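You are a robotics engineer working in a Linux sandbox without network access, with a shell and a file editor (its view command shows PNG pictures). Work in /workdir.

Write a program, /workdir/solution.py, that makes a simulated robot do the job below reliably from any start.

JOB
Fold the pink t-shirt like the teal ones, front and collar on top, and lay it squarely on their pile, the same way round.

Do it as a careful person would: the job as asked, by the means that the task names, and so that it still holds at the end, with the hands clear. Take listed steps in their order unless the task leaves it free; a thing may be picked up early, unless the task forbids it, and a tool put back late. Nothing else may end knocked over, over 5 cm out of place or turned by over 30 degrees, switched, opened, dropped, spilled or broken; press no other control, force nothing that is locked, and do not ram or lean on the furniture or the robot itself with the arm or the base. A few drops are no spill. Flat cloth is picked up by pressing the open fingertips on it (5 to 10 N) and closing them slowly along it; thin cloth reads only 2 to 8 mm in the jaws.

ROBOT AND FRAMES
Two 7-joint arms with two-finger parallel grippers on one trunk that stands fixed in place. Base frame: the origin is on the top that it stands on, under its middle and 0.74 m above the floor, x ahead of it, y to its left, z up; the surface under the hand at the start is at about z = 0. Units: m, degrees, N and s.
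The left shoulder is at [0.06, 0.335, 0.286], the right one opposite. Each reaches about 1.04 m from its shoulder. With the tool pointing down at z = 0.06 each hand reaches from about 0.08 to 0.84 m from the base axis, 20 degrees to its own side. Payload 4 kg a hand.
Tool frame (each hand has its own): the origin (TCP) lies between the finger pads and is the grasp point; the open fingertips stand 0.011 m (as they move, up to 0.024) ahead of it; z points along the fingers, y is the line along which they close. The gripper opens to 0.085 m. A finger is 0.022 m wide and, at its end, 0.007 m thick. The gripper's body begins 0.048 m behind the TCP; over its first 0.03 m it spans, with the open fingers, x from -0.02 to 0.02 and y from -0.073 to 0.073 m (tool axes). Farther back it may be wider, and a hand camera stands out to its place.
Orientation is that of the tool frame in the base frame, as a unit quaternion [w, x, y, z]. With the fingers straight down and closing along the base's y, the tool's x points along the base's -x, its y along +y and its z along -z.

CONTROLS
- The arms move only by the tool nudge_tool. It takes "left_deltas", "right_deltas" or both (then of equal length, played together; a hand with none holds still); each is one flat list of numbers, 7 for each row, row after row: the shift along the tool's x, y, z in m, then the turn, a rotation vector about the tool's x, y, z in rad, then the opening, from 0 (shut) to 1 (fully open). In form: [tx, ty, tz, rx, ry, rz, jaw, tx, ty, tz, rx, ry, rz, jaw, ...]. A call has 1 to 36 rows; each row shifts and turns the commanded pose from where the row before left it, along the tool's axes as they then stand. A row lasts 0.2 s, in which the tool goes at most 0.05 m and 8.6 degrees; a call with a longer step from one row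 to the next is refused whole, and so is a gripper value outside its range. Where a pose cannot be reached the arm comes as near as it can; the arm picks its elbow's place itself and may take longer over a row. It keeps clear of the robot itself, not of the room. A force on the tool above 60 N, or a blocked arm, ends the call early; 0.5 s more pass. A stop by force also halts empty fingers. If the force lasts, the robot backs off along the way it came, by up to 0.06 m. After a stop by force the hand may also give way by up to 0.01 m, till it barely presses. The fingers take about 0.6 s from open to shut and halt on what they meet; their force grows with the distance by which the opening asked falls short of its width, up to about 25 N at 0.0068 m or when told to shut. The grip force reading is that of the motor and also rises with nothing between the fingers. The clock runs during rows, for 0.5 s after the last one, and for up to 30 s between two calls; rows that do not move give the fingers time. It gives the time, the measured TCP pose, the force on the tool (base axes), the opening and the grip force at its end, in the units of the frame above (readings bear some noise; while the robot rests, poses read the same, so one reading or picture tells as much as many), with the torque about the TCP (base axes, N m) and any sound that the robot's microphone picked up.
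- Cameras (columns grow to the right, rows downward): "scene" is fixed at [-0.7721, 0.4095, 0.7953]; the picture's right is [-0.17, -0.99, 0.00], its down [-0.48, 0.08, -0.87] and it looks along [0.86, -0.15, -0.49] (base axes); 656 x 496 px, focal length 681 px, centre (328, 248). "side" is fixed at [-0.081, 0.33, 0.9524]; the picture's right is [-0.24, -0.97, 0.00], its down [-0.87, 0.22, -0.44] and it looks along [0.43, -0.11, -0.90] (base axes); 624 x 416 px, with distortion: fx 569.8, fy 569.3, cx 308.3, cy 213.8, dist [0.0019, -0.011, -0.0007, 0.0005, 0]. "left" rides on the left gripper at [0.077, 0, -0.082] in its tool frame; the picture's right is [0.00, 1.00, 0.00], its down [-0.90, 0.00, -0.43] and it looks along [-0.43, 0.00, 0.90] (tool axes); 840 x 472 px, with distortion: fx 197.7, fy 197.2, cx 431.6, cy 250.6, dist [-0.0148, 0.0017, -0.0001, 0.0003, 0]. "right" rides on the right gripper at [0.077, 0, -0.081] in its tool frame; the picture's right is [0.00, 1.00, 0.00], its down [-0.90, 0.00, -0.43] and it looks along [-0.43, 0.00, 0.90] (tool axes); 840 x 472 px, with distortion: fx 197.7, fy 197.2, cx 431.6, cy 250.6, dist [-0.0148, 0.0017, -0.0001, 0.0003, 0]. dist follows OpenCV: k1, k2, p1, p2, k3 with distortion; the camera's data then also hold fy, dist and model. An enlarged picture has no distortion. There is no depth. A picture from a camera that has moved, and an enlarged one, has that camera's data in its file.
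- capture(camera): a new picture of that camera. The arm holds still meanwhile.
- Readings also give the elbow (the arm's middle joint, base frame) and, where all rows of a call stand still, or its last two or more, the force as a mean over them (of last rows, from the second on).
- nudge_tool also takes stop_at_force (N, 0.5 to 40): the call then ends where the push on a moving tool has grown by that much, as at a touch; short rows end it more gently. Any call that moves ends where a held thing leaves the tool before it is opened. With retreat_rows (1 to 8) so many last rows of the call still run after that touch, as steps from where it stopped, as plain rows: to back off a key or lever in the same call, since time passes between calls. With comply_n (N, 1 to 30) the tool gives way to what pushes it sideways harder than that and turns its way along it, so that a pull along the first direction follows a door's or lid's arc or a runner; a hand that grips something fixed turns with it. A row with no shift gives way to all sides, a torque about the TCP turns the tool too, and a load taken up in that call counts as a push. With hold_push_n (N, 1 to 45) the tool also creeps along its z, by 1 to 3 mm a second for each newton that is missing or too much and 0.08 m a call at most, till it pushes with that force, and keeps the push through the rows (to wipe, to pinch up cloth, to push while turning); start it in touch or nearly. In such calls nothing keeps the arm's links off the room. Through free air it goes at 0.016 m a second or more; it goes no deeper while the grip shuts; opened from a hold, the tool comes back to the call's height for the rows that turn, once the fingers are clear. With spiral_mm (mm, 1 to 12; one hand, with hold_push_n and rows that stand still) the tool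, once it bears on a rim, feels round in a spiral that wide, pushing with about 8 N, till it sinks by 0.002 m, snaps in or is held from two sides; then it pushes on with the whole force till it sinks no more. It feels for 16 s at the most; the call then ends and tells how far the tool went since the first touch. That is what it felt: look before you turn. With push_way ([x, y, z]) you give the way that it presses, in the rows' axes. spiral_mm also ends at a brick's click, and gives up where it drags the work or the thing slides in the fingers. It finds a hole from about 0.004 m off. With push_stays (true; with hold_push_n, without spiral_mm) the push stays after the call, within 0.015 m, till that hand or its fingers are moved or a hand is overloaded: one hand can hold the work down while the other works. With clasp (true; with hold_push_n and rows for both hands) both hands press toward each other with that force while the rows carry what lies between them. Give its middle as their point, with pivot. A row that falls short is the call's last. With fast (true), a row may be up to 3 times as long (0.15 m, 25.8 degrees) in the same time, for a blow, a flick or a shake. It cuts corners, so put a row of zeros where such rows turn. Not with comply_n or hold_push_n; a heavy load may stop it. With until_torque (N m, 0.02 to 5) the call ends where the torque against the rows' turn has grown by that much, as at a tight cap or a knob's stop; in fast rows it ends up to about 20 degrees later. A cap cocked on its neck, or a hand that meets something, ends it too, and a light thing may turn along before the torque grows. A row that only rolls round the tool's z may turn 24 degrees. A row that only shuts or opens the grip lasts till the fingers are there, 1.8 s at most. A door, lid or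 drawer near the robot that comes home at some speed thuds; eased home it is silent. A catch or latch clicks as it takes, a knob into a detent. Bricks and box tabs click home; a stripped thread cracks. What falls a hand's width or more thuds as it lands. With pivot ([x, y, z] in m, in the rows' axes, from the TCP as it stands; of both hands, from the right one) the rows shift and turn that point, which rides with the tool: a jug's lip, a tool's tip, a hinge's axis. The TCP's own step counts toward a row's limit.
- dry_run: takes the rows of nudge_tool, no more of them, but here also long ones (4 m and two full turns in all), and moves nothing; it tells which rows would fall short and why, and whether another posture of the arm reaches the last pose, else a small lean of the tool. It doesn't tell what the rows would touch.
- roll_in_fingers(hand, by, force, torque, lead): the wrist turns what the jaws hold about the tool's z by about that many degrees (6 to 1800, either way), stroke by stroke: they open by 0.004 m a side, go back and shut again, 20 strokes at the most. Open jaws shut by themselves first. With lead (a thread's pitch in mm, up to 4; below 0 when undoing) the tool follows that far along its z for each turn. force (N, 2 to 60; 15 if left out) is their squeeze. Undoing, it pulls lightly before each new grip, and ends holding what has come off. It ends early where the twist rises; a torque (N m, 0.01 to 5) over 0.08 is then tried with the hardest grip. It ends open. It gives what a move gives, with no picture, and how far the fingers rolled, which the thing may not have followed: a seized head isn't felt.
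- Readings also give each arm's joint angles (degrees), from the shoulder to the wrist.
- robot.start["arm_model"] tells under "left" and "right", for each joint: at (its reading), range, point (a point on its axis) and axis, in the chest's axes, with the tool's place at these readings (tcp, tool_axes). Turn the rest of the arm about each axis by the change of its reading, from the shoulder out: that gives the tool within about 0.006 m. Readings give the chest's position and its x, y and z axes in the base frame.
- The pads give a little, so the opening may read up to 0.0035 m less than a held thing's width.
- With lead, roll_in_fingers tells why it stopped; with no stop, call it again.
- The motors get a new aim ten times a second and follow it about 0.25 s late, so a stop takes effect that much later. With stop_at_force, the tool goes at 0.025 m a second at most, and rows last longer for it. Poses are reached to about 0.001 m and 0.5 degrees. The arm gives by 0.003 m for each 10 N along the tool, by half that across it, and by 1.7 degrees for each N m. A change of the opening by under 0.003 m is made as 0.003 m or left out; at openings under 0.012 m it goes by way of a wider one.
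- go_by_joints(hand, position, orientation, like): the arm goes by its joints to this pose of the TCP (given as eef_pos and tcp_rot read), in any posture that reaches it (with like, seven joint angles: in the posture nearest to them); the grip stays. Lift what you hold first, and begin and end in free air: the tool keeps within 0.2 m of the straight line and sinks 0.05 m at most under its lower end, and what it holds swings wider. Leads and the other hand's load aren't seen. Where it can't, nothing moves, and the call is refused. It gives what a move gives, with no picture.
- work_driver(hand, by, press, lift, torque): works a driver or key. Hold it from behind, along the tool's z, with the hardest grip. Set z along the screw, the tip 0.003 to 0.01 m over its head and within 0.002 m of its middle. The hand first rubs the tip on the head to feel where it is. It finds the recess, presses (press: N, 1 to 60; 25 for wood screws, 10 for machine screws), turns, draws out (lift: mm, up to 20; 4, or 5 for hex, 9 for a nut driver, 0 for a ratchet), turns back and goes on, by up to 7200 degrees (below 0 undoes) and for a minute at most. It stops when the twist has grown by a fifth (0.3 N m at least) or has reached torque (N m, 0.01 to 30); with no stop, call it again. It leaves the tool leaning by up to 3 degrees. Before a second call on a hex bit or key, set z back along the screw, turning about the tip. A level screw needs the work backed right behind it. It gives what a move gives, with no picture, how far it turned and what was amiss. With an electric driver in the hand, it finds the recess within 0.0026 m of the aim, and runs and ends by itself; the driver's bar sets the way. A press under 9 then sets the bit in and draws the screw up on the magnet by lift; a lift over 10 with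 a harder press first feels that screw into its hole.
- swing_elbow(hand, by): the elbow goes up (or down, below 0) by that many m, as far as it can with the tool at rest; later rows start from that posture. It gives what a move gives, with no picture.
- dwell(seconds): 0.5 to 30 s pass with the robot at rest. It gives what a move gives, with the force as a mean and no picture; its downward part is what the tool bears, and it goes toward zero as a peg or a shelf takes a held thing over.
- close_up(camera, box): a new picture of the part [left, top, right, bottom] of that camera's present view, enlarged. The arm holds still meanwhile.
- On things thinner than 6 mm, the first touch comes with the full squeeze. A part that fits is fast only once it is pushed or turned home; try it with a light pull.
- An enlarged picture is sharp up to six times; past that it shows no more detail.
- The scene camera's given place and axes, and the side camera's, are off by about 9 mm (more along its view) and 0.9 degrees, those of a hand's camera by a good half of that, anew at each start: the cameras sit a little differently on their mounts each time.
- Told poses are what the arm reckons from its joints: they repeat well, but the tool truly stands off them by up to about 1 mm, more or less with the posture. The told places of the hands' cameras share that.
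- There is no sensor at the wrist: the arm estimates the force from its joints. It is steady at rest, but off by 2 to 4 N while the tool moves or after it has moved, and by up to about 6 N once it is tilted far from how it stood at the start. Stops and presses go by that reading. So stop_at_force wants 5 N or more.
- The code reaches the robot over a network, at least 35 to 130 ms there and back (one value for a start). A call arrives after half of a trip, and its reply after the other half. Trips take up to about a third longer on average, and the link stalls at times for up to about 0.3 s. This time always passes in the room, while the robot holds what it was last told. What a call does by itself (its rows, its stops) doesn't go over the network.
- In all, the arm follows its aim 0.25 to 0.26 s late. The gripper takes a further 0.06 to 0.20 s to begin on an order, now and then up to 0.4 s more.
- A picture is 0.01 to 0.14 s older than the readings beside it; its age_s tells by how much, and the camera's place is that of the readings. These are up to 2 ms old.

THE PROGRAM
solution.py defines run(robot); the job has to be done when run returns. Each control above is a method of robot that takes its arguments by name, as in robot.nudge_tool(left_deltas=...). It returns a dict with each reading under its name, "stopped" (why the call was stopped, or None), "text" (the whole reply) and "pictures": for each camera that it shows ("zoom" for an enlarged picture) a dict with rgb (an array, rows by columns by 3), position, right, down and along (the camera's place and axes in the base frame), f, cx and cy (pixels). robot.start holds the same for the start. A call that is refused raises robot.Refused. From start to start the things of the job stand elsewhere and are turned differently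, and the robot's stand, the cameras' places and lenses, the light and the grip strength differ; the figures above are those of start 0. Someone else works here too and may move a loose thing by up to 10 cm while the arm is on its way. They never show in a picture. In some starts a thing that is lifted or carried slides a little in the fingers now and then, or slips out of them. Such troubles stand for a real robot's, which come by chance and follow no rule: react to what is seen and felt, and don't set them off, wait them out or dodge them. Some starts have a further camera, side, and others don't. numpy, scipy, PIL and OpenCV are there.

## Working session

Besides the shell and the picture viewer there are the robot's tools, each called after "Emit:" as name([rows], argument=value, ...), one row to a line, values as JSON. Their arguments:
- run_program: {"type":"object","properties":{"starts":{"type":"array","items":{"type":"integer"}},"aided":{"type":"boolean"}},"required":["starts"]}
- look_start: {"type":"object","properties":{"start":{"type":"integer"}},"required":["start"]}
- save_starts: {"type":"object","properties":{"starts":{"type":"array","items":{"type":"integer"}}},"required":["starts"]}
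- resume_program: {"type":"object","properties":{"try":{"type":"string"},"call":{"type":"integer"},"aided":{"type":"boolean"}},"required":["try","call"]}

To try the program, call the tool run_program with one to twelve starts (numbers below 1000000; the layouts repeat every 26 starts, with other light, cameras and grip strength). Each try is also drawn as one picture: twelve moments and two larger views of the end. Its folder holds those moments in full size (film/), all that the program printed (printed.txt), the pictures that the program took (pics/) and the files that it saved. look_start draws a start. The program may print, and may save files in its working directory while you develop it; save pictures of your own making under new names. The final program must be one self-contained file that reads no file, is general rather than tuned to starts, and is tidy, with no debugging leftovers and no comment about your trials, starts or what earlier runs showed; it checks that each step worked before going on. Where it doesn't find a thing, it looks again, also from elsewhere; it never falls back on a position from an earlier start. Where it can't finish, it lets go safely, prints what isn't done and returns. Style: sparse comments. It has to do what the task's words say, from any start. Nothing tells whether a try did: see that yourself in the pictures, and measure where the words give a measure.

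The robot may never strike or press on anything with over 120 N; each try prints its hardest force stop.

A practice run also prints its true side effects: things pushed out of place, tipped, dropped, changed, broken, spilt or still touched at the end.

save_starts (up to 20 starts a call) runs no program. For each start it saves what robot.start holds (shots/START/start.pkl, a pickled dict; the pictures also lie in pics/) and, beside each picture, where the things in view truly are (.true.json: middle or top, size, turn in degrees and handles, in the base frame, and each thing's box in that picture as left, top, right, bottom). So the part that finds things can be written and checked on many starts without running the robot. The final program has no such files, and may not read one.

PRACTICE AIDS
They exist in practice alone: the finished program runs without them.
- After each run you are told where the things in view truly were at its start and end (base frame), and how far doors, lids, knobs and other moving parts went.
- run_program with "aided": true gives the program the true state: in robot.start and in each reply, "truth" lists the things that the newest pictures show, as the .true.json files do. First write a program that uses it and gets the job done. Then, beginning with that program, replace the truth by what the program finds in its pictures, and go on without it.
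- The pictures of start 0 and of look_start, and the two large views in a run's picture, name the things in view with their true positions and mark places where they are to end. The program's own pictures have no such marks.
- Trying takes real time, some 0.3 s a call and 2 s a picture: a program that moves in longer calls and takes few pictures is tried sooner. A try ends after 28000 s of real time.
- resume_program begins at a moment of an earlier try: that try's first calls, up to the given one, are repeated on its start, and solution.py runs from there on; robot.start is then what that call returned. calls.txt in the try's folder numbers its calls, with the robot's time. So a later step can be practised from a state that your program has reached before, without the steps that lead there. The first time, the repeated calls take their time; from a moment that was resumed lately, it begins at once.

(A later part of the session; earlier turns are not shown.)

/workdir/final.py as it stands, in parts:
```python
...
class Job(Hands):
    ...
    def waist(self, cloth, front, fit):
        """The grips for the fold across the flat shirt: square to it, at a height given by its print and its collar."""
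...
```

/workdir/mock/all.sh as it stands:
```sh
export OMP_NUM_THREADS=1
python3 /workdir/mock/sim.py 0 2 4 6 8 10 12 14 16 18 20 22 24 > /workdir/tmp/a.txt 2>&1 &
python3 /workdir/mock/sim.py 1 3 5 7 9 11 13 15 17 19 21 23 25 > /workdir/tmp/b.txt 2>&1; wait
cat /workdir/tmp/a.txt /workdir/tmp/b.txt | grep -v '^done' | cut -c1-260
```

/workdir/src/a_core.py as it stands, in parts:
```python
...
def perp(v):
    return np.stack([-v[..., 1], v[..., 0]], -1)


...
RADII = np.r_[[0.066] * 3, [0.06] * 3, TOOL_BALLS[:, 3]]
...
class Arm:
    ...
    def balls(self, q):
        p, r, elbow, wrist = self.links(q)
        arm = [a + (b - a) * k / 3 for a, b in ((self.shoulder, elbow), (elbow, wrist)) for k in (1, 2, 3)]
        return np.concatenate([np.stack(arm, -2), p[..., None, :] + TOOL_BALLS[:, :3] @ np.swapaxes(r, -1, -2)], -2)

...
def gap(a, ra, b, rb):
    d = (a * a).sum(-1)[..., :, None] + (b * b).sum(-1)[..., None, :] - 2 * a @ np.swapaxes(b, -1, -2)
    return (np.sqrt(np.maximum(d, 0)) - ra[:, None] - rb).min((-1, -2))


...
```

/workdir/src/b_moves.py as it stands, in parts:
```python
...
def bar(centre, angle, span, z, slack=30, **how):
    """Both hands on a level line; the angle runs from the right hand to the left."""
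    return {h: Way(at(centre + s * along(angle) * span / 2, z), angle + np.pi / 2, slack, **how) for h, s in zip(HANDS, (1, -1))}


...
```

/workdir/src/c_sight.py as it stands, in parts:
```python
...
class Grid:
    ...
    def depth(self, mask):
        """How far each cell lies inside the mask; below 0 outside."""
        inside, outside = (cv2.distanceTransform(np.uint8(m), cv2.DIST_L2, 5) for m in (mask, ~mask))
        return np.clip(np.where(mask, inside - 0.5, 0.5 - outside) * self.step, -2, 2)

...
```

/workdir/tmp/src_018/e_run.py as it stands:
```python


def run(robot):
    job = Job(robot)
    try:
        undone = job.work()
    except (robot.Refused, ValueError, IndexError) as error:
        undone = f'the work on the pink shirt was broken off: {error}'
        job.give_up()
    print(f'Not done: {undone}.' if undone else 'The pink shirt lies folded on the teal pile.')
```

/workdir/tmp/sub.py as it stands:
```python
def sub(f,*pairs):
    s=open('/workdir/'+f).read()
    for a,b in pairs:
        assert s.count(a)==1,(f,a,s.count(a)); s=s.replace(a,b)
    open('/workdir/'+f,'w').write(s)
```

```bash
cd /workdir; cat src/d_job.py src/e_run.py; cat x_exp.py
```

```text
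# ---------------------------------------------------------------- the job

MIRROR = np.array([-1, 1])
CORNERS = np.array([[0.144, -0.19], [-0.144, -0.19]])
WAIST = np.array([[0.146, 0], [-0.146, 0]])
PINCH = 0.035  # the opening from which flat cloth is pinched
WIDE_PINCH = 0.05  # the opening that gathers both halves of the halved shirt
INSET = 0.01  # how far inside its crease the halved shirt is held
LIMIT = 6  # the worst hindrance that a plan may have
MOST_LAYS = 34


def ring(centre, radius):
    return np.c_[np.asarray(centre)[:2] + radius * along(np.arange(8) * np.pi / 4), np.zeros(8)]


def frame(ends, inside):
    """The pose midway between two points that faces away from `inside`."""
    middle, normal = np.mean(ends, 0), perp(ends[0] - ends[1])
    return np.r_[middle, heading(normal if normal @ (middle - inside) > 0 else -normal)]


def crooked(angle):
    """What it costs to have the line between the hands at this angle."""
    return (over(np.abs(natural(angle) - np.pi / 2), 1.0) / 0.5) ** 2 + 100 * (np.abs(natural(angle) - np.pi / 2) > 2.0)


class Lay:
    """Taking the shirt up at two grips and drawing it out on the table. Places are given across and along the way it is
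    drawn, from the middle of the hands at the end: `rest` is its outline then, `later` the grips that may come next,
    and each of `ways` a cost and a list of (along, height, slack of the jaws)."""

    def __init__(self, name, grips, inside, span, rest, ways=(), later=(), flips=(False,), width=PINCH, thick=0.004, spare=0.01,
                 sweep=0.0, slack=45, loose=15, outlook=lambda pose: 0, least=lambda grip: 0.0009):
        self.name, self.inside, self.span, self.ways, self.later, self.flips = name, inside, span, ways, later, flips
        self.width, self.thick, self.spare, self.sweep = width, thick, spare, sweep
        self.slack, self.loose, self.outlook, self.least = slack, loose, outlook, least
        self.rest = np.vstack([rest, (rest[::3] + rest.mean(0)) / 2, rest.mean(0)])
        start = frame(np.array(grips), inside)
        self.grips = np.array(sorted(grips, key=lambda grip: local(grip, start)[0]))


def drawn_out(hang, slack=45):
    return [(cost, [(-hang - drag - 0.04, min(hang + 0.04, 0.49), slack), (0.06 - hang - drag, hang - 0.025, slack),
                    (-(hang + drag) / 2, 0.48 * hang, slack), (-0.04, 0.045, 15), (0, 0.012, 15)])
            for cost, drag in ((0, 0.11), (1.5, 0.07), (5, 0.03))]


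class Job(Hands):
    def __init__(self, robot):
        super().__init__(robot)
        self.pairs, self.errors = [], dict.fromkeys(HANDS, np.zeros(6))
        self.edges = self.pile = self.spot = None
        self.released, self.missed, self.shunned = np.full((2, 2), np.inf), np.full((1, 2), np.inf), np.full(2, np.inf)
        self.history, self.crease, self.path = [], -0.005, None
        self.room = Grid((0.2, 0), 1.0, 0.005)

    def shoot(self, hand, points=None):
        """A picture from the hand's camera, enlarged round the points if there are any."""
        balls = [self.planner.fixed]
        for h in HANDS:
            own = np.c_[self.arm[h].balls(self.posture(h)), RADII * 1.25]
            balls.append(own[:6] if h == hand else own)
        if points is None:
            picture = self.link.capture(camera=hand)['pictures'][hand]
        else:
            (p, r), lens = self.pose(hand), self.link.start['pictures'][hand]
            rays = (points - p - r @ self.mount[hand][0]) @ (r @ self.mount[hand][1])
            pixels = rays[:, :2] / np.maximum(rays[:, 2:], 0.05) * lens['f'] + [lens['cx'], lens['cy']]
            size = np.array(lens['rgb'].shape[1::-1]) - 1
            box = np.r_[np.clip(pixels.min(0) - 8, 0, size - 60), np.clip(pixels.max(0) + 8, 60, size)]
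            picture = self.link.close_up(camera=hand, box=[int(v) for v in box])['pictures']['zoom']
        return View(picture, hand, np.vstack(balls))

    def settle(self, views):
        self.pairs = self.pairs[:6] + self.pairs[6:][-12:] + shared_features(views)
        self.errors = mount_errors(self.pairs)
        for view in views:
            view.correct(self.errors[view.hand])
        return views

    def look(self, centre, radius):
        points = ring(centre, radius)
        self.travel(self.vantage(points))
        return self.settle([self.shoot(h, points) for h in HANDS])

    def overview(self, turn=0.4):
        self.travel({h: self.arm[h].solve(at((0.33, 0.16 * side), 0.42), facing(-turn * side, -0.2)) for h, side in zip(HANDS, (1, -1))})
        return self.settle([self.shoot(h) for h in HANDS])

    def survey(self):
        """Finds the table, the pile and the shirt."""
        views = []
        for turn in (0.4, 0.0, 0.8):
            views += self.overview(turn)
            self.edges, self.planner.walls = find_table(views)
            self.pile, self.spot = find_pile(views, self.edges)[0], self.spot_shirt(views)
            if self.pile is not None and self.spot is not None and self.measure_pile():
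                return True
        return False

    def spot_shirt(self, views):
        share, _ = votes(views, self.room, 0.015, is_pink)
        mask = largest(opened((share > 0.6) & (margin(self.edges, self.room.xy) > 0), 1))
        return self.room.xy[mask].mean(0) if mask.sum() * self.room.step ** 2 > 0.004 else None

    def measure_pile(self):
        for radius in (0.19, 0.24, 0.3):
            pose, miss, lead = find_pile(self.look(self.pile, radius), self.edges)
            if pose is not None:
                self.pile = pose
                self.chart()
                if miss < 0.004 and lead > 1.6:
                    return True
        return False

    def chart(self):
        """Clearances on the table: from what stands tall, from the pile and from the edge."""
        xy = self.room.xy
        self.tall = np.min([dist(xy, ball[:2]) - ball[3] for ball in self.planner.fixed if ball[2] < 0.12], 0)
        if self.planner.walls:
            self.tall = np.minimum(self.tall, margin(self.planner.walls, xy))
        self.free = np.minimum(self.tall, -self.room.depth(self.room.draw(place(FOLDED, self.pile))) - 0.01)
        self.edge = margin(self.edges, xy)

    def on_pile(self, xy, rim=0.0):
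        return (np.abs(local(xy, self.pile)) < FOLDED.max(0) + rim).all(-1)

    def see_shirt(self, radius):
        for attempt in range(3):
            views = self.look(self.spot, radius)
            cloth = Cloth(views, self.spot, self.edges)
            if cloth.found and self.on_pile(cloth.cells, 0.02).mean() > 0.7:
                cloth = Cloth(views, self.spot, self.edges, PILE_TOP + 0.012)
            if cloth.found and cloth.hidden.mean() < 0.04 + 0.1 * attempt:
                self.spot = cloth.centre
                break
            spot = self.spot_shirt(self.overview(0.4 * attempt) if not cloth.found else [self.shoot(h) for h in HANDS])
            self.spot, radius = self.spot if spot is None else spot, radius + 0.05
        stray = opened((votes(views, self.room, 0.025, is_teal)[0] > 0.9) & (np.minimum(self.free, self.edge) > 0.025), 1)
        if stray.sum() * self.room.step ** 2 > 0.001:
            self.measure_pile()
        return cloth if cloth.found else None

    def stretched(self, hand, xy, z):
        """A rough cost of having the hand there."""
        shoulder = self.arm[hand].shoulder
        reach = dist(xy, shoulder[:2])
        return (over(reach, 0.66 - 0.35 * over(z, 0.25)) / 0.05) ** 2 + (over(0.2, reach) / 0.04) ** 2 \
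            + (over(-xy[..., 1] * np.sign(shoulder[1]), 0.22) / 0.08) ** 2 + (over(0.1, xy[..., 0]) / 0.04) ** 2

    def places(self, lay):
        """For each way round, the best place for the lay by clearances and reach."""
        grid, found = Grid((0.28, 0), 0.7, 0.02), []
        xy = grid.xy[self.room.pick(np.minimum(self.edge, self.free), grid.xy) > 0.02]

        def short(chart, points, need, scale):
            return (over(need, self.room.pick(chart, place(points, poses)).min(1)) / scale) ** 2

        for angle, flip in itertools.product(np.radians(np.arange(0, 360, 15)), lay.flips):
            poses, mirror = np.c_[xy, np.full(len(xy), angle)], MIRROR if flip else 1
            rest, ends = lay.rest * mirror, np.array([[-lay.span / 2, 0], [lay.span / 2, 0]]) * mirror
            orders = [k for k in (1, -1) if crooked(heading(np.subtract(*place(ends, poses[0])[::k])))
                      + crooked(heading(np.subtract(*lay.grips[::k]))) < 100]
            if not orders:
                continue
            base = short(self.free, rest, 0.02, 0.01) + short(self.edge, rest, 0.01, 0.02) + short(self.free, ends, 0.05, 0.02)
            base = base + np.min([short(self.free, pair * mirror, 0.07, 0.025) + short(self.edge, pair * mirror, 0.04, 0.015) + np.min(
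                [sum(self.stretched(h, place(p, poses), 0) for h, p in zip(HANDS, (pair * mirror)[::k]))
                 + crooked(heading(np.subtract(*place(pair * mirror, poses[0])[::k]))) for k in (1, -1)], 0) for pair in lay.later], 0)
            keep = np.argsort(base)[:150]
            poses, base, best = poses[keep], base[keep], {}
            for extra, way in lay.ways:
                reaches = np.array([w[0] for w in way])
                across = np.linspace(rest[:, 0].min(), rest[:, 0].max(), 9)
                curtain = np.dstack(np.meshgrid(across, np.linspace(reaches.min(), max(reaches.max(), 0), 8))).reshape(-1, 2)
                between = np.linspace(ends + [0, reaches[0]], ends, 14)
                between = np.linspace(between[:, 0], between[:, 1], 7).reshape(-1, 2)
                swept = np.vstack([rest - [0, over(rest[:, 1].min() - reaches[0], 0.03) * t] for t in (0.5, 1)])
                cost = (base + extra + short(self.tall, curtain, 0.015, 0.012) + short(self.tall, between, -0.005, 0.002)
                        + short(self.free, swept, 0.0, 0.015) + short(self.edge, swept, -0.02, 0.025)
                        + short(self.edge, ends * 0.5 + [0, reaches[0]], -0.02, 0.02))
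                for k in orders:
                    total = cost + sum(self.stretched(h, place(end + [0, w[0]], poses), w[1]) for h, end in zip(HANDS, ends[::k])
                                       for w in (way[0], way[-1])) / 2
                    if k not in best or total.min() < best[k][0]:
                        best[k] = total.min(), poses[total.argmin()], ends[::k], lay.grips[::k], way
            found += best.values()
        return sorted(found, key=lambda option: option[0])

    def snag(self, steps):
        """How deep what stands tall reaches into the cloth between the hands along these steps."""
        bars = np.array([np.linspace(step['left'].p[:2], step['right'].p[:2], 9) for step in steps])
        return -self.room.pick(self.tall, np.linspace(bars[:-1], bars[1:], 6)).min()

    def plan(self, lay):
        options = []
        for cost, pose, ends, grips, way in self.places(lay)[:16]:
            angle, ahead = natural(heading(np.subtract(*place(ends, pose)))), along(pose[2])
            span = min(dist(*grips) + 0.02, lay.span)
            floors = PILE_TOP * self.on_pile(grips, 0.035)
            steps = lift_steps(grips, pose[:2] + ahead * way[0][0], angle, span, way[0][1], floors, slack=lay.slack, first=lay.loose)
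            down = [bar(pose[:2] + ahead * q, angle, lay.span, z, slack, speed=0.03) for q, z, slack in way]
            if self.snag(steps + down) < 0.025 and self.room.pick(self.free, place(ends, pose)).min() > 0.015:
                options.append((cost + (over(self.snag(steps[2:]), -0.04) / 0.02) ** 2 + lay.outlook(pose), steps, down, pose))
        return self.planner.choose(options, 6) if options else None

    def perform(self, lay, plan):
        """Picks the shirt up, draws it taut and lays it down. Tells whether both hands held it all the way."""
        poses, count = plan.poses, len(plan.lift)
        self.path = poses
        if not self.travel(self.above(poses)):
            return False
        grips = {h: way.p[:2] for h, way in plan.lift[0].items()}
        if not self.pinch(poses, lay.width, lay.thick, {h: 0.007 * unit(lay.inside - p) for h, p in grips.items()},
                          {h: lay.least(p) for h, p in grips.items()}):
            self.let_go()
            return False
        done = self.carry(part(poses, 1, count))
        if done:
            span = self.stretch(lay.span + lay.spare)
            done = self.holding() or lay.name != 'pile'
        if done:
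            rest = self.planner.respan(plan, span - lay.span)
            done = self.carry(rest) or max(self.tip(h)[2] for h in HANDS) < 0.11
        if done:
            self.spot = place(lay.rest.mean(0), plan.end)
        elif any(self.holds(h) for h in HANDS):
            self.put_back(poses)
        done = done and self.holding()
        self.released = np.array([self.tip(h)[:2] for h in HANDS])
        self.let_go(at(along(plan.end[2]), 0) * lay.sweep, lay.width)
        return done

    def spread(self, name, cloth, targets, marks, later, flips, **how):
        """The lay that holds the shirt at the pattern's two marks, which now lie near the targets."""
        grips = np.array(targets)
        for _ in range(2):
            grips = np.array([cloth.grip(t, heading(grips[0] - grips[1]) + np.pi / 2, PINCH) for t in targets])
        marks = np.array(marks)
        held = frame(marks, np.zeros(2))
        rest, later = local(outline(SHIRT, 0.05)[0], held) + [0, PINCH / 2], local(np.array(later), held) + [0, PINCH / 2]
        hang = -rest[:, 1].min()
        return Lay(name, grips, cloth.centre, dist(*marks), rest, drawn_out(hang), later, flips, **how)

    def pull_apart(self, cloth, a, b):
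        span = max(0.33, dist(a, b))
        rest = outline(np.array([[-0.16, -0.33], [0.16, -0.33], [span / 2 + 0.02, 0.02], [-span / 2 - 0.02, 0.02]]), 0.05)[0]
        return Lay('ends', [a, b], cloth.centre, span, rest, drawn_out(0.38), [CORNERS - [0, 0.11]], (False, True),
                   width=0.045, thick=0.02 if cloth.floor else 0.01, loose=30)

    def open_up(self, cloth):
        """Lays from two ends of a crumpled shirt, the likeliest first: well apart, with most cloth to one side of them."""
        tips = [(p, worth) for p, worth in cloth.tips() if self.room.pick(self.edge, p) > 0.008 and self.room.pick(self.tall, p) > 0.03]
        inner = cloth.cells[np.minimum(cloth.grid.pick(cloth.footing, cloth.cells), self.room.pick(self.tall, cloth.cells) - 0.07) > 0.01]
        tips += [(inner[np.argmax(inner @ way)], -0.3) for way in along(np.arange(8) * np.pi / 4) if len(inner)]
        tips = [(p, worth - 0.06 * (dist(self.released, p).min() < 0.06) - 0.1 * (dist(self.missed, p).min() < 0.03)) for p, worth in tips]
        pairs = []
        for (a, first), (b, second) in itertools.combinations(tips, 2):
            apart, across = dist(a, b), np.mean((cloth.cells - a) @ perp(b - a) > 0)
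            if 0.13 < apart < 0.5:
                pairs.append((2.5 * min(apart, 0.18) + 0.5 * min(apart, 0.3) + first + second - over(min(across, 1 - across), 0.25), a, b))
        for _, a, b in sorted(pairs, key=lambda pair: -pair[0])[:24]:
            yield self.pull_apart(cloth, a, b)

    def unfold(self, cloth, half):
        """The lay that opens a badly halved shirt again, from its sleeves."""
        cells = local(cloth.cells, half.pose)
        ends = np.array([cells[np.argmax(cells @ [side, 0.15])] for side in (1, -1)])
        if np.abs(ends[:, 0]).min() > 0.185:
            yield self.pull_apart(cloth, *(cloth.grip(end, half.pose[2], 0.045) for end in place(ends, half.pose)))

    def flatten(self, cloth, fit):
        """Lays from the parts of the shirt that lie open."""
        flips, after = (not self.front_up(cloth, fit),), [WAIST]
        corner = {side: min(fit.share(fit.stitched, HEM, side, CORNERS[0] * [side, 1], 0.1),
                            fit.share(fit.seen, SEAM, side, CORNERS[0] * [side, 1], 0.1)) for side in (1, -1)}
        if fit.cover < 0.38 or fit.score < 0.4:
            return
        if min(corner.values()) > 0.45:
            yield self.spread('hem', cloth, fit.place(SHIRT[1] * [[1, 1], [-1, 1]]), CORNERS, after, flips)
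        if min(fit.share(fit.seen, SHOULDER, 1), fit.share(fit.seen, SHOULDER, -1), fit.share(fit.seen, COLLAR)) > 0.6:
            yield self.spread('shoulders', cloth, fit.place([[0.13, 0.17], [-0.13, 0.17]]), [[0.125, 0.15], [-0.125, 0.15]], after, flips)
        for side in sorted(corner, key=lambda side: -corner[side]):
            cells = local(cloth.cells, fit.pose) * [side, 1]
            sleeve = (cells[:, 0] > 0.13) & (cells[:, 1] > -0.01)
            if corner[side] > 0.45 and sleeve.sum() > 50:
                targets = [fit.place(SHIRT[1] * [side, 1]), cloth.cells[sleeve][np.argmax(cells[sleeve] @ [1, 0.3])]]
                if 0.24 < dist(*targets) < 0.35:
                    marks = np.array([[0.14, -0.195], [0.205, 0.085]]) * [side, 1]
                    yield self.spread('side', cloth, targets, marks, after + [CORNERS], flips, spare=0.035)

    @staticmethod
    def front_up(cloth, fit):
        return (dist(cloth.print, fit.place(PRINT)) < 0.07).sum() > 100

    @staticmethod
    def lies_flat(cloth, fit):
        seams = min(fit.share(fit.seen, SEAM, side, [0.158 * side, -0.04], 0.06) for side in (1, -1))
        return (fit.cover > 0.88 and fit.x[4] > -0.06 and seams > 0.7 and fit.share(fit.seen, SHOULDER) > 0.6
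                and len(cloth.print) > 330 and dist(cloth.print.mean(0), fit.place(PRINT)) < 0.022)

    def waist(self, cloth, front, fit):
        """The grips for the fold across the flat shirt: square to it, at a height given by its print and its collar."""
        pose = fit.pose + [0, 0, np.clip(wrap(front.pose[2] - fit.pose[2]), -0.06, 0.06) / 2 if front.found else 0]
        cells = local(cloth.cells, pose)
        top = np.mean([cells[np.abs(cells[:, 0] - u) < 0.002, 1].max(initial=0) for u in np.arange(-0.07, 0.071, 0.004)]) - 0.2
        by_print = local(cloth.print.mean(0), pose)[1] - PRINT[1]
        height = by_print + np.clip(top - by_print, -0.005, 0.015) / 2 + self.crease
        band = cells[np.abs(cells[:, 1] - height + 0.015) < 0.01, 0]
        return place([[min(band.max() - 0.012, 0.15), height], [max(band.min() + 0.012, -0.15), height]], pose)

    def halve(self, grips, chest):
        """The lay that takes the shirt up across its middle and draws the hem half under."""
        rest = outline(mirrored([[0, 0], [0.2, 0], *SHIRT[4:6], [0.158, 0.212], [0, 0.212]]), 0.05)[0]
        folds = [0, 0.0175] - np.array([[[FOLD, INSET], [FOLD, 0.193]], [[-FOLD, INSET], [-FOLD, 0.193]]])

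        def outlook(pose):
            options = [(cost, lift, down[2::3], end) for side, fold in zip((1, -1), folds)
                       for cost, lift, down, end in self.stackings(place(fold, pose), side, 0.22) if cost < 100]
            if not options:
                return 100
            plan = self.planner.choose(options, 2)
            return plan.cost / 2 + 2 * plan.worst + 20 * (dist(place([0, -0.1], pose), self.shunned) < 0.06)

        return Lay('half', grips, chest, dist(*WAIST), [0, 0.0175] - rest, drawn_out(0.2, 15), folds,
                   spare=0.008, sweep=0.008, slack=30, loose=0, outlook=outlook)

    def stackings(self, grips, side, length):
        """Ways to lay the halved shirt, held along one side fold, on the pile: the far flap goes down first, outside
        down; the middle comes back over it and draws the near flap under."""
        span = dist(*grips)
        way = [(0.049, 0.337), (-0.101, 0.168), (-0.121, 0.15), (-0.071, 0.138), (-0.001, 0.068), (0.069, 0.02)]
        spots = [place([side * across, INSET + 0.002 + (span - length) / 2], self.pile) for across, _ in way]
        for k in (1, -1):
            angle = natural(self.pile[2] + np.pi * (k > 0))
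            yield (crooked(angle) + crooked(heading(np.subtract(*grips[::k]))),
                   lift_steps(grips[::k], spots[0], angle, span, PILE_TOP + way[0][1], rise=0.24, slack=15, level=5),
                   [bar(spot, angle, span, PILE_TOP + z, 15, speed=0.025) for spot, (_, z) in zip(spots, way)],
                   np.r_[spots[-1], self.pile[2] - side * np.pi / 2])

    def stack(self, half):
        """The lay onto the pile and its plan. At the collar end the pinch has to catch both the shoulder and the hem."""
        options = []
        for side in (1, -1):
            top, risk = min(half.hems[side] - 0.011, half.shoulders[side] - 0.003), 3 * (half.widths[-side] < 0.19)
            options += [(cost + risk, *rest) for cost, *rest in
                        self.stackings(place([[side * FOLD, INSET], [side * FOLD, top]], half.pose), side, half.length)]
        plan = self.planner.choose(options)
        grips = [way.p[:2] for way in plan.lift[0].values()]
        lay = Lay('pile', grips, np.mean(grips, 0), dist(*grips), np.array([[0, -FOLD]]), width=WIDE_PINCH, thick=0.008, spare=0.006,
                  sweep=0.008, least=lambda grip: 0.004 if local(grip, half.pose)[1] > 0.1 else 0.003)
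        return lay, plan

    def next_lays(self, cloth, front):
        """What may be done with the shirt as it lies, the most useful first, each with its plan."""
        half = Half(cloth, front)
        if half.good and self.history[-2:] != ['pile'] * 2 and self.measure_pile():
            yield self.stack(half)
        self.shunned = cloth.centre if half.good else np.full(2, np.inf)
        for lay in self.table_lays(cloth, front, half):
            if self.history[-2:] != [lay.name] * 2 or lay.name == 'ends':
                yield lay, self.plan(lay)

    def table_lays(self, cloth, front, half):
        if half.good:
            yield self.halve(place(WAIST + [0, 0.014], half.pose), place([0, 0.1], half.pose))
        if half.found:
            if self.history[-1:] == ['half']:
                self.crease += np.clip(np.mean(list(half.shoulders.values())) - 0.2, -0.008, 0.008) / 2
            yield from self.unfold(cloth, half)
        fit = Fit.best(cloth)
        if self.lies_flat(cloth, fit):
            yield self.halve(self.waist(cloth, front, fit), fit.place([0, 0.1]))
        if not half.found:
            yield from self.flatten(cloth, fit)
        yield from self.open_up(cloth)

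    def work(self):
        """Looks and lays until the shirt lies neatly on the pile. Returns what is not done, or None."""
        if not self.survey():
            return 'the pink shirt or the teal pile was not found'
        radius = 0.18
        while True:
            cloth = self.see_shirt(radius)
            if cloth is None:
                return 'the pink shirt is out of sight'
            front = Front(cloth)
            leeway = min(1, 0.625 + 0.125 * self.history.count('pile'))
            wrong = flaws(cloth, front, self.pile, leeway) if cloth.floor else ['it is not on the pile']
            if not wrong:
                return None
            if len(self.history) >= MOST_LAYS - 10 * (self.history[-1:] == ['pile']):
                return 'the pink shirt is not finished: ' + '; '.join(wrong)
            lay, plan = next(((lay, plan) for lay, plan in self.next_lays(cloth, front) if self.sound(lay, plan)), (None, None))
            if lay is None:
                return 'the pink shirt lies where the hands cannot take it up: ' + '; '.join(wrong)
            done = self.perform(lay, plan)
            self.history.append(lay.name)
            self.missed = np.full((1, 2), np.inf) if done else np.vstack([self.missed, lay.grips])
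            radius = {'pile': 0.2, 'half': 0.25}.get(lay.name, 0.3) if done else 0.3

    def sound(self, lay, plan):
        return plan and plan.worst <= LIMIT and self.planner.route(self.stops(self.above(plan.poses))) is not None

    def give_up(self):
        if 0 in self.jaw.values():
            self.put_back(self.path)
            self.let_go()


def run(robot):
    job = Job(robot)
    try:
        undone = job.work()
    except Exception as error:
        undone = f'the work on the pink shirt was broken off ({error!r})'
        job.give_up()
    print(f'Not done: {undone}.' if undone else 'The pink shirt lies folded on the teal pile.')


import os, time, json

class Exp(Job):
    def __init__(s, robot, P):
        super().__init__(robot); s.t0 = time.time(); s.f = open('log.txt', 'w'); s.P = P; s.tag = 'first'; s.count = 0
    def note(s, *a):
        st = s.state
        print(f"[{st['t']:.0f}|{time.time() - s.t0:.0f}]", *[np.round(x, 3).tolist() if isinstance(x, (np.ndarray, float)) else x for x in a],
              '| o', [round(float(st[h + '_opening']) * 1000, 1) for h in HANDS], 'tip', [s.tip(h).round(3).tolist() for h in HANDS],
              'F', [np.round(st[h + '_contact_force']).astype(int).tolist() for h in HANDS], 'q3', [st[h + '_joint angles'][2] for h in HANDS], st.get('stopped'), file=s.f, flush=True)
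    def settle(s, views):
        views = super().settle(views); s.count += 1
        for v in views: v.jpg = cv2.imencode('.jpg', v.rgb[..., ::-1], [cv2.IMWRITE_JPEG_QUALITY, 95])[1]
        import pickle
        pickle.dump(dict(views=[dict(hand=v.hand, jpg=v.jpg, told=v.told, k=v.k, lens=v.lens, clear=np.packbits(v.clear), error=s.errors[v.hand]) for v in views],
                         edges=s.edges, pile=s.pile, spot=s.spot, t=s.state['t']), open(f'k{s.count:02d}_{s.tag}.pkl', 'wb'))
        return views
    def play(s, rows, **o):
        r = super().play(rows, **o)
        if r: s.note('SHORT' if 'fell short' in r else 'STOP', r[:80])
        elif 'hold_push_n' in o: s.note('squeezed', list(rows))
        return r
    def travel(s, goal):
        r = super().travel(goal)
        if not r: s.note('NOROUTE')
        return r
    def pinch(s, *a):
        r = super().pinch(*a); s.note('pinched' if r else 'missed'); return r
    def stretch(s, most):
        r = super().stretch(most); s.note('stretched', r)
        if s.tag in s.P['watch']:
            for c in ('scene', 'side', 'left'):
                if c in s.link.start['pictures']: cv2.imwrite(f'w{s.count:02d}_{s.tag}hang_{c}.jpg', s.link.capture(camera=c)['pictures'][c]['rgb'][..., ::-1])
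        return r
    def put_back(s, p): s.note('back'); return super().put_back(p)
    def let_go(s, *a): s.note('laid', s.holding()); return super().let_go(*a)
    def sound(s, lay, plan): s.note('option', lay.name, plan and plan.worst); return super().sound(lay, plan)
    def perform(s, lay, plan):
        if time.time() - s.t0 > s.P['late'] or (s.history and os.path.exists('/workdir/tmp/smoke')): raise TimeoutError
        s.tag = lay.name; s.note(lay.name, 'plan', plan.cost, plan.worst, plan.end, lay.grips, lay.span); return super().perform(lay, plan)
    def measure_pile(s):
        tag, s.tag = s.tag, 'pilelook'; r = super().measure_pile(); s.note('pile', s.pile, r); s.tag = tag if s.history else 'start'; return r

def E(**k): return dict(dict(late=5000, redo=0, watch=('pile',)), **k)
VARIANTS = {}
_flaws = flaws
def flaws(cloth, front, pile, leeway):
    w = _flaws(cloth, front, pile, leeway); w += ['forced'] * int(bool(JOB[0].P['redo']) and JOB[0].history.count('pile') == 1)
    JOB[0].note('flaws', w); return w
JOB = []

def run(robot):
    n = int(os.getcwd().split('start')[-1]); s = Exp(robot, VARIANTS.get(n, E())); JOB[:] = [s]
    try: r = s.work()
    except TimeoutError: r = 'late'
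    s.note('result', r); print('done', r, s.history, round(time.time() - s.t0))
```

```bash
cd /workdir; cat src/[a-d]_*.py x_exp.py > solution.py; ls tmp/smoke 2>/dev/null; time bash mock/all.sh; cat src/[a-e]_*.py > final.py; cp final.py solution.py
```

```text
0 robot 188 real 20 ends:22/2.9 hem:20/0.0 half:15/0.6 pile:7/2.0 (result None |)
2 robot 170 real 19 ends:9/0.0 hem:10/0.1 half:7/0.0 pile:9/0.0 (result None |)
4 robot 171 real 19 ends:9/0.0 hem:9/0.1 half:8/0.0 pile:8/0.0 (result None |)
6 robot 172 real 23 ends:21/0.8 hem:33/1.0 half:14/0.3 pile:11/1.4 (result None |)
8 robot 184 real 26 ends:22/3.3 hem:38/0.2 half:12/0.0 pile:8/1.1 (result None |)
10 robot 190 real 23 ends:14/0.1 hem:26/0.1 half:10/0.0 pile:8/0.0 (result None |)
12 robot 171 real 20 ends:16/0.5 hem:9/0.0 half:7/0.0 pile:9/0.2 (result None |)
14 robot 181 real 21 ends:11/0.0 hem:19/0.1 half:8/0.1 pile:11/0.5 (result None |)
16 robot 181 real 22 ends:14/0.8 hem:21/0.7 half:6/0.0 pile:7/0.0 (result None |)
18 robot 169 real 23 ends:20/2.1 hem:23/0.0 half:11/0.2 pile:9/0.7 (result None |)
20 robot 187 real 25 ends:18/0.3 hem:26/0.0 half:9/0.0 pile:7/0.0 (result None |)
22 robot 172 real 15 ends:17/0.0 hem:32/0.0 half:14/0.2 pile:6/0.4 (result None |)
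24 robot 178 real 16 ends:9/0.0 hem:16/0.1 half:6/0.0 pile:7/0.0 (result None |)
1 robot 176 real 20 ends:11/0.0 hem:27/1.1 half:11/0.1 pile:10/0.1 (result None |)
3 robot 175 real 19 ends:19/0.1 hem:30/0.2 half:13/0.0 pile:7/0.0 (result None |)
5 robot 181 real 19 ends:9/0.0 hem:12/0.1 half:7/0.0 pile:10/0.1 (result None |)
7 robot 177 real 20 ends:10/0.0 hem:11/1.7 half:6/0.0 pile:10/0.6 (result None |)
9 robot 170 real 23 ends:20/0.0 hem:33/0.1 half:11/0.3 pile:7/0.4 (result None |)
11 robot 180 real 16 ends:21/0.1 hem:43/0.0 half:8/0.0 pile:6/0.0 (result None |)
13 robot 179 real 19 ends:9/0.0 hem:12/0.1 half:7/0.0 pile:9/0.2 (result None |)
15 robot 175 real 22 ends:20/0.0 hem:37/0.0 half:11/0.1 pile:5/0.0 (result None |)
17 robot 169 real 20 ends:9/0.0 hem:12/0.1 half:8/0.0 pile:6/0.4 (result None |)
19 robot 175 real 19 ends:10/0.1 hem:13/0.1 half:6/0.0 pile:7/0.0 (result None |)
21 robot 173 real 17 ends:9/0.0 hem:10/0.1 half:7/0.0 pile:6/0.5 (result None |)
23 robot 168 real 18 ends:9/0.0 hem:11/0.1 half:6/0.0 pile:7/0.0 (result None |)
25 robot 182 real 20 ends:16/0.8 hem:14/0.1 half:8/0.0 pile:11/0.2 (result None |)
real	4m32.805s
user	8m27.396s
sys	0m10.257s
```

```bash
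cd /workdir; grep -n '.\{141,\}' src/*.py; cat tmp/sub.py; python3 -m pyflakes final.py 2>&1 | head
```

```text
src/a_core.py:195:        return np.min([gap(balls[..., 3:, :], RADII[3:], shun[:, :3], shun[:, 3]) + 0.005, (balls[..., :-1, 2] - RADII[:-1]).min(-1) - floor]
src/b_moves.py:26:        steps.append(bar(c0 + (centre - c0) * t ** 1.3, a0 + (angle - a0) * t, s0 + (span - s0) * t, rise + (height - rise) * t ** 0.5, slack))
src/c_sight.py:241:NECKLINE = outline(mirrored([[0, 0.1455], [0.013, 0.147], [0.025, 0.151], [0.04, 0.164], [0.052, 0.183], [0.057, 0.198], [0, 0.2]]), 0.004)[0]
src/c_sight.py:317:        xy = self.rim[:, None, None] - inward[:, None, None] * self.normals[:, None, None] + aside[:, None] * perp(self.normals)[:, None, None]
src/c_sight.py:358:            step = np.linalg.lstsq(np.vstack([slopes * weight, prior]), np.r_[(misses * weight)[:, 0], 0, 0, 0, -prior[3:, 3:] @ self.x[3:]], rcond=None)
src/c_sight.py:418:            turn, shift = np.meshgrid(heading(spot - cream.mean(0)) + np.radians(np.arange(-12, 12.5, 0.5)), np.arange(-0.008, 0.009, 0.001))
src/c_sight.py:424:                plain = (inside > 0.012) & (np.abs(cells[..., 0]) < 0.105) & (cells[..., 1] < 0.13) & (grid.depth(np.abs(red - 0.5) < 0.25) > 0.008)
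src/c_sight.py:462:        self.good = (abs(self.skew) < 0.09 and front.creased < 0.0001 and 0.142 < min(-waist.min(), waist.max()) and np.abs(waist).max() < 0.185
def sub(f,*pairs):
    s=open('/workdir/'+f).read()
    for a,b in pairs:
        assert s.count(a)==1,(f,a,s.count(a)); s=s.replace(a,b)
    open('/workdir/'+f,'w').write(s)
python3.13: No module named pyflakes
```

```bash
cd /workdir; cat > tmp/e1.py <<'EOF'
import sys; sys.path.insert(0,'/workdir/tmp')
from sub import sub
sub('src/a_core.py',
("""        return np.min([gap(balls[..., 3:, :], RADII[3:], shun[:, :3], shun[:, 3]) + 0.005, (balls[..., :-1, 2] - RADII[:-1]).min(-1) - floor]
""","""        return np.min([gap(balls[..., 3:, :], RADII[3:], shun[:, :3], shun[:, 3]) + 0.005,
                       (balls[..., :-1, 2] - RADII[:-1]).min(-1) - floor]
"""))
sub('src/b_moves.py',
("""        steps.append(bar(c0 + (centre - c0) * t ** 1.3, a0 + (angle - a0) * t, s0 + (span - s0) * t, rise + (height - rise) * t ** 0.5, slack))
""","""        steps.append(bar(c0 + (centre - c0) * t ** 1.3, a0 + (angle - a0) * t, s0 + (span - s0) * t,
                         rise + (height - rise) * t ** 0.5, slack))
"""))
sub('src/c_sight.py',
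("""[0.04, 0.164], [0.052, 0.183], [0.057, 0.198], [0, 0.2]]), 0.004)[0]""","""[0.04, 0.164], [0.052, 0.183], [0.057, 0.198],
                             [0, 0.2]]), 0.004)[0]"""),
("""        xy = self.rim[:, None, None] - inward[:, None, None] * self.normals[:, None, None] + aside[:, None] * perp(self.normals)[:, None, None]
""","""        normals = self.normals[:, None, None]
        xy = self.rim[:, None, None] - inward[:, None, None] * normals + aside[:, None] * perp(normals)
"""),
("""            step = np.linalg.lstsq(np.vstack([slopes * weight, prior]), np.r_[(misses * weight)[:, 0], 0, 0, 0, -prior[3:, 3:] @ self.x[3:]], rcond=None)
            self.x = self.x + step[0]
""","""            wanted = np.r_[(misses * weight)[:, 0], 0, 0, 0, -prior[3:, 3:] @ self.x[3:]]
            self.x = self.x + np.linalg.lstsq(np.vstack([slopes * weight, prior]), wanted, rcond=None)[0]
"""),
("""np.radians(np.arange(-12, 12.5, 0.5)), np.arange(-0.008, 0.009, 0.001))""","""np.radians(np.arange(-12, 12.5, 0.5)),
                                      np.arange(-0.008, 0.009, 0.001))"""),
("""                plain = (inside > 0.012) & (np.abs(cells[..., 0]) < 0.105) & (cells[..., 1] < 0.13) & (grid.depth(np.abs(red - 0.5) < 0.25) > 0.008)
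""","""                plain = (inside > 0.012) & (grid.depth(np.abs(red - 0.5) < 0.25) > 0.008)
                plain &= (np.abs(cells[..., 0]) < 0.105) & (cells[..., 1] < 0.13)
"""),
("""        self.good = (abs(self.skew) < 0.09 and front.creased < 0.0001 and 0.142 < min(-waist.min(), waist.max()) and np.abs(waist).max() < 0.185
""","""        self.good = (abs(self.skew) < 0.09 and front.creased < 0.0001
                     and 0.142 < min(-waist.min(), waist.max()) and np.abs(waist).max() < 0.185
"""))
EOF
python3 tmp/e1.py; cat src/[a-e]_*.py > final.py; cp final.py solution.py; python3 -c "import solution"; grep -c '.\{141,\}' final.py; cat tmp/replay.py | head -40; time python3 tmp/replay.py 019 208 2>&1 | tail -20
```

```text
0
# replay.py RUN start [all] : the decisions on the program's own pictures
__name__='x'
exec(open('/workdir/tmp/tale2.py').read())
np.set_printoptions(suppress=True,linewidth=200)
cv2.setNumThreads(1)
class L:
    start=pickle.load(open('/workdir/shots/0/start.pkl','rb'))
def cases(D):
    """(job, tag, cloth) for each look at the shirt"""
    job=Job(L); S=states(D); job.settle(S[0][1]); job.edges,job.planner.walls=find_table(S[0][1]); job.pile=find_pile(S[0][1],job.edges)[0]; job.spot=job.spot_shirt(S[0][1])
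    job.measure_pile=lambda:True; prev=None
    for n,(tag,V,_) in enumerate(S[1:]):
        job.settle(V); p,miss,lead=find_pile(V,job.edges); spot=job.spot_shirt(V)
        if n==0 or (p is not None and miss<0.004 and lead>1.6 and prev=='half'):
            job.pile=p; job.chart(); prev=None; continue
        c=Cloth(V,spot,job.edges)
        if c.found and job.on_pile(c.cells,0.02).mean()>0.7: c=Cloth(V,spot,job.edges,PILE_TOP+0.012)
        if not c.found: continue
        prev='half' if Half(c,Front(c)).good else None
        yield job,tag,c
if sys.argv[0].endswith('replay.py'):
  for job,tag,c in cases(f'/workdir/runs/{sys.argv[1]}_start{sys.argv[2]}'):
    fr=Front(c); fit=Fit.best(c); h=Half(c,fr); out=[]
    if c.floor: out.append(str(flaws(c,fr,job.pile,0.75)))
    if h.found: out.append(f'HALF good={h.good} sh={np.round(list(h.shoulders.values()),3)} len={h.length:.3f} skew={h.skew:.2f} cr={fr.creased:.5f} w={np.round(h.waist,3)}')
    first=None
    for lay,plan in job.next_lays(c,fr):
        ok=plan and plan.worst<=LIMIT
        out.append(f'{lay.name}:'+(f'{plan.cost:.0f}/{plan.worst:.1f} e{margin(job.edges,place(lay.rest,plan.end)).min():.2f} f{job.room.pick(job.free,place(lay.rest,plan.end)).min():.2f}' if plan else 'none'))
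        if ok and not first: first=lay
        if first and len(sys.argv)<4: break
    seams=[round(fit.share(fit.seen,SEAM,s,[0.158*s,-0.04],0.06),2) for s in (1,-1)]
    print(tag,f'score {fit.score:.2f} cover {fit.cover:.2f} x {fit.x[3:].round(2)} seams {np.array(seams)} sh {fit.share(fit.seen,SHOULDER):.2f} print {len(c.print)} {dist(c.print.mean(0),fit.place(PRINT)) if len(c.print) else 0:.3f} |',*out,flush=True)
    if first: job.history.append(first.name)
015_zoom score 0.29 cover 0.21 x [-0.02 -0.02  0.  ] seams [0. 0.] sh 0.50 print 0 0.000 | ends:17/0.7 e0.06 f0.02
033_zoom score 0.39 cover 0.33 x [-0.01  0.02 -0.01] seams [0. 0.] sh 1.00 print 0 0.000 | ends:12/0.0 e0.06 f0.02
052_zoom score 0.44 cover 0.56 x [ 0.03 -0.05 -0.03] seams [0.  0.7] sh 0.33 print 0 0.000 | ends:14/0.3 e0.04 f0.02
055_left score 0.42 cover 0.52 x [-0.1   0.   -0.05] seams [0.  0.6] sh 0.42 print 0 0.000 | ends:14/1.4 e0.04 f0.02
059_zoom score 0.51 cover 0.51 x [-0.1  -0.   -0.05] seams [0.  0.2] sh 0.50 print 0 0.000 | ends:14/1.2 e0.06 f0.02
075_zoom score 0.71 cover 0.70 x [ 0.08 -0.03 -0.05] seams [1. 0.] sh 0.42 print 0 0.000 | hem:14/0.3 e0.03 f0.00
091_zoom score 0.66 cover 0.82 x [-0.03 -0.04 -0.02] seams [0.3 0.5] sh 1.00 print 126 0.059 | shoulders:20/0.0 e-0.02 f0.02
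107_zoom score 0.64 cover 0.80 x [-0.04 -0.03  0.01] seams [0.4 0.4] sh 1.00 print 215 0.069 | ends:14/0.0 e0.06 f0.02
121_zoom score 0.80 cover 0.67 x [-0.   -0.05 -0.04] seams [1. 0.] sh 0.50 print 0 0.000 | side:11/0.3 e-0.01 f-0.01
136_zoom score 0.64 cover 0.81 x [-0.16 -0.01 -0.01] seams [0. 1.] sh 1.00 print 303 0.068 | ends:13/0.1 e0.06 f0.01
151_zoom score 0.92 cover 0.86 x [-0.03 -0.07 -0.01] seams [1. 1.] sh 0.42 print 0 0.000 | hem:12/0.0 e0.03 f0.00
164_zoom score 1.10 cover 0.91 x [-0.01 -0.06 -0.05] seams [1. 1.] sh 0.92 print 434 0.017 | half:8/0.0 e0.10 f0.05
178_zoom score 0.45 cover 0.59 x [-0.05 -0.   -0.05] seams [0.3 0. ] sh 0.58 print 0 0.000 | HALF good=False sh=[0.186 0.191] len=0.229 skew=-0.03 cr=0.00000 w=[-0.172  0.2  ] ends:12/0.0 e0.06 f0.02
192_zoom score 0.98 cover 0.75 x [ 0.02 -0.   -0.  ] seams [1. 1.] sh 0.00 print 0 0.000 | hem:12/0.0 e0.03 f0.00
206_zoom score 1.22 cover 0.94 x [-0.05 -0.01 -0.03] seams [1. 1.] sh 1.00 print 498 0.006 | half:8/0.0 e0.10 f0.05
219_zoom score 0.48 cover 0.47 x [-0.05  0.01  0.01] seams [0.6 0.4] sh 0.00 print 0 0.000 | HALF good=True sh=[0.205 0.196] len=0.220 skew=0.05 cr=0.00000 w=[-0.161  0.165] pile:10/0.1 e0.29 f-0.08
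237_zoom score 0.45 cover 0.28 x [ 0.01 -0.   -0.  ] seams [0.  0.9] sh 0.00 print 0 0.000 | [] ends:12/0.0 e0.04 f0.02
real	1m7.796s
user	1m9.302s
sys	0m2.518s
```

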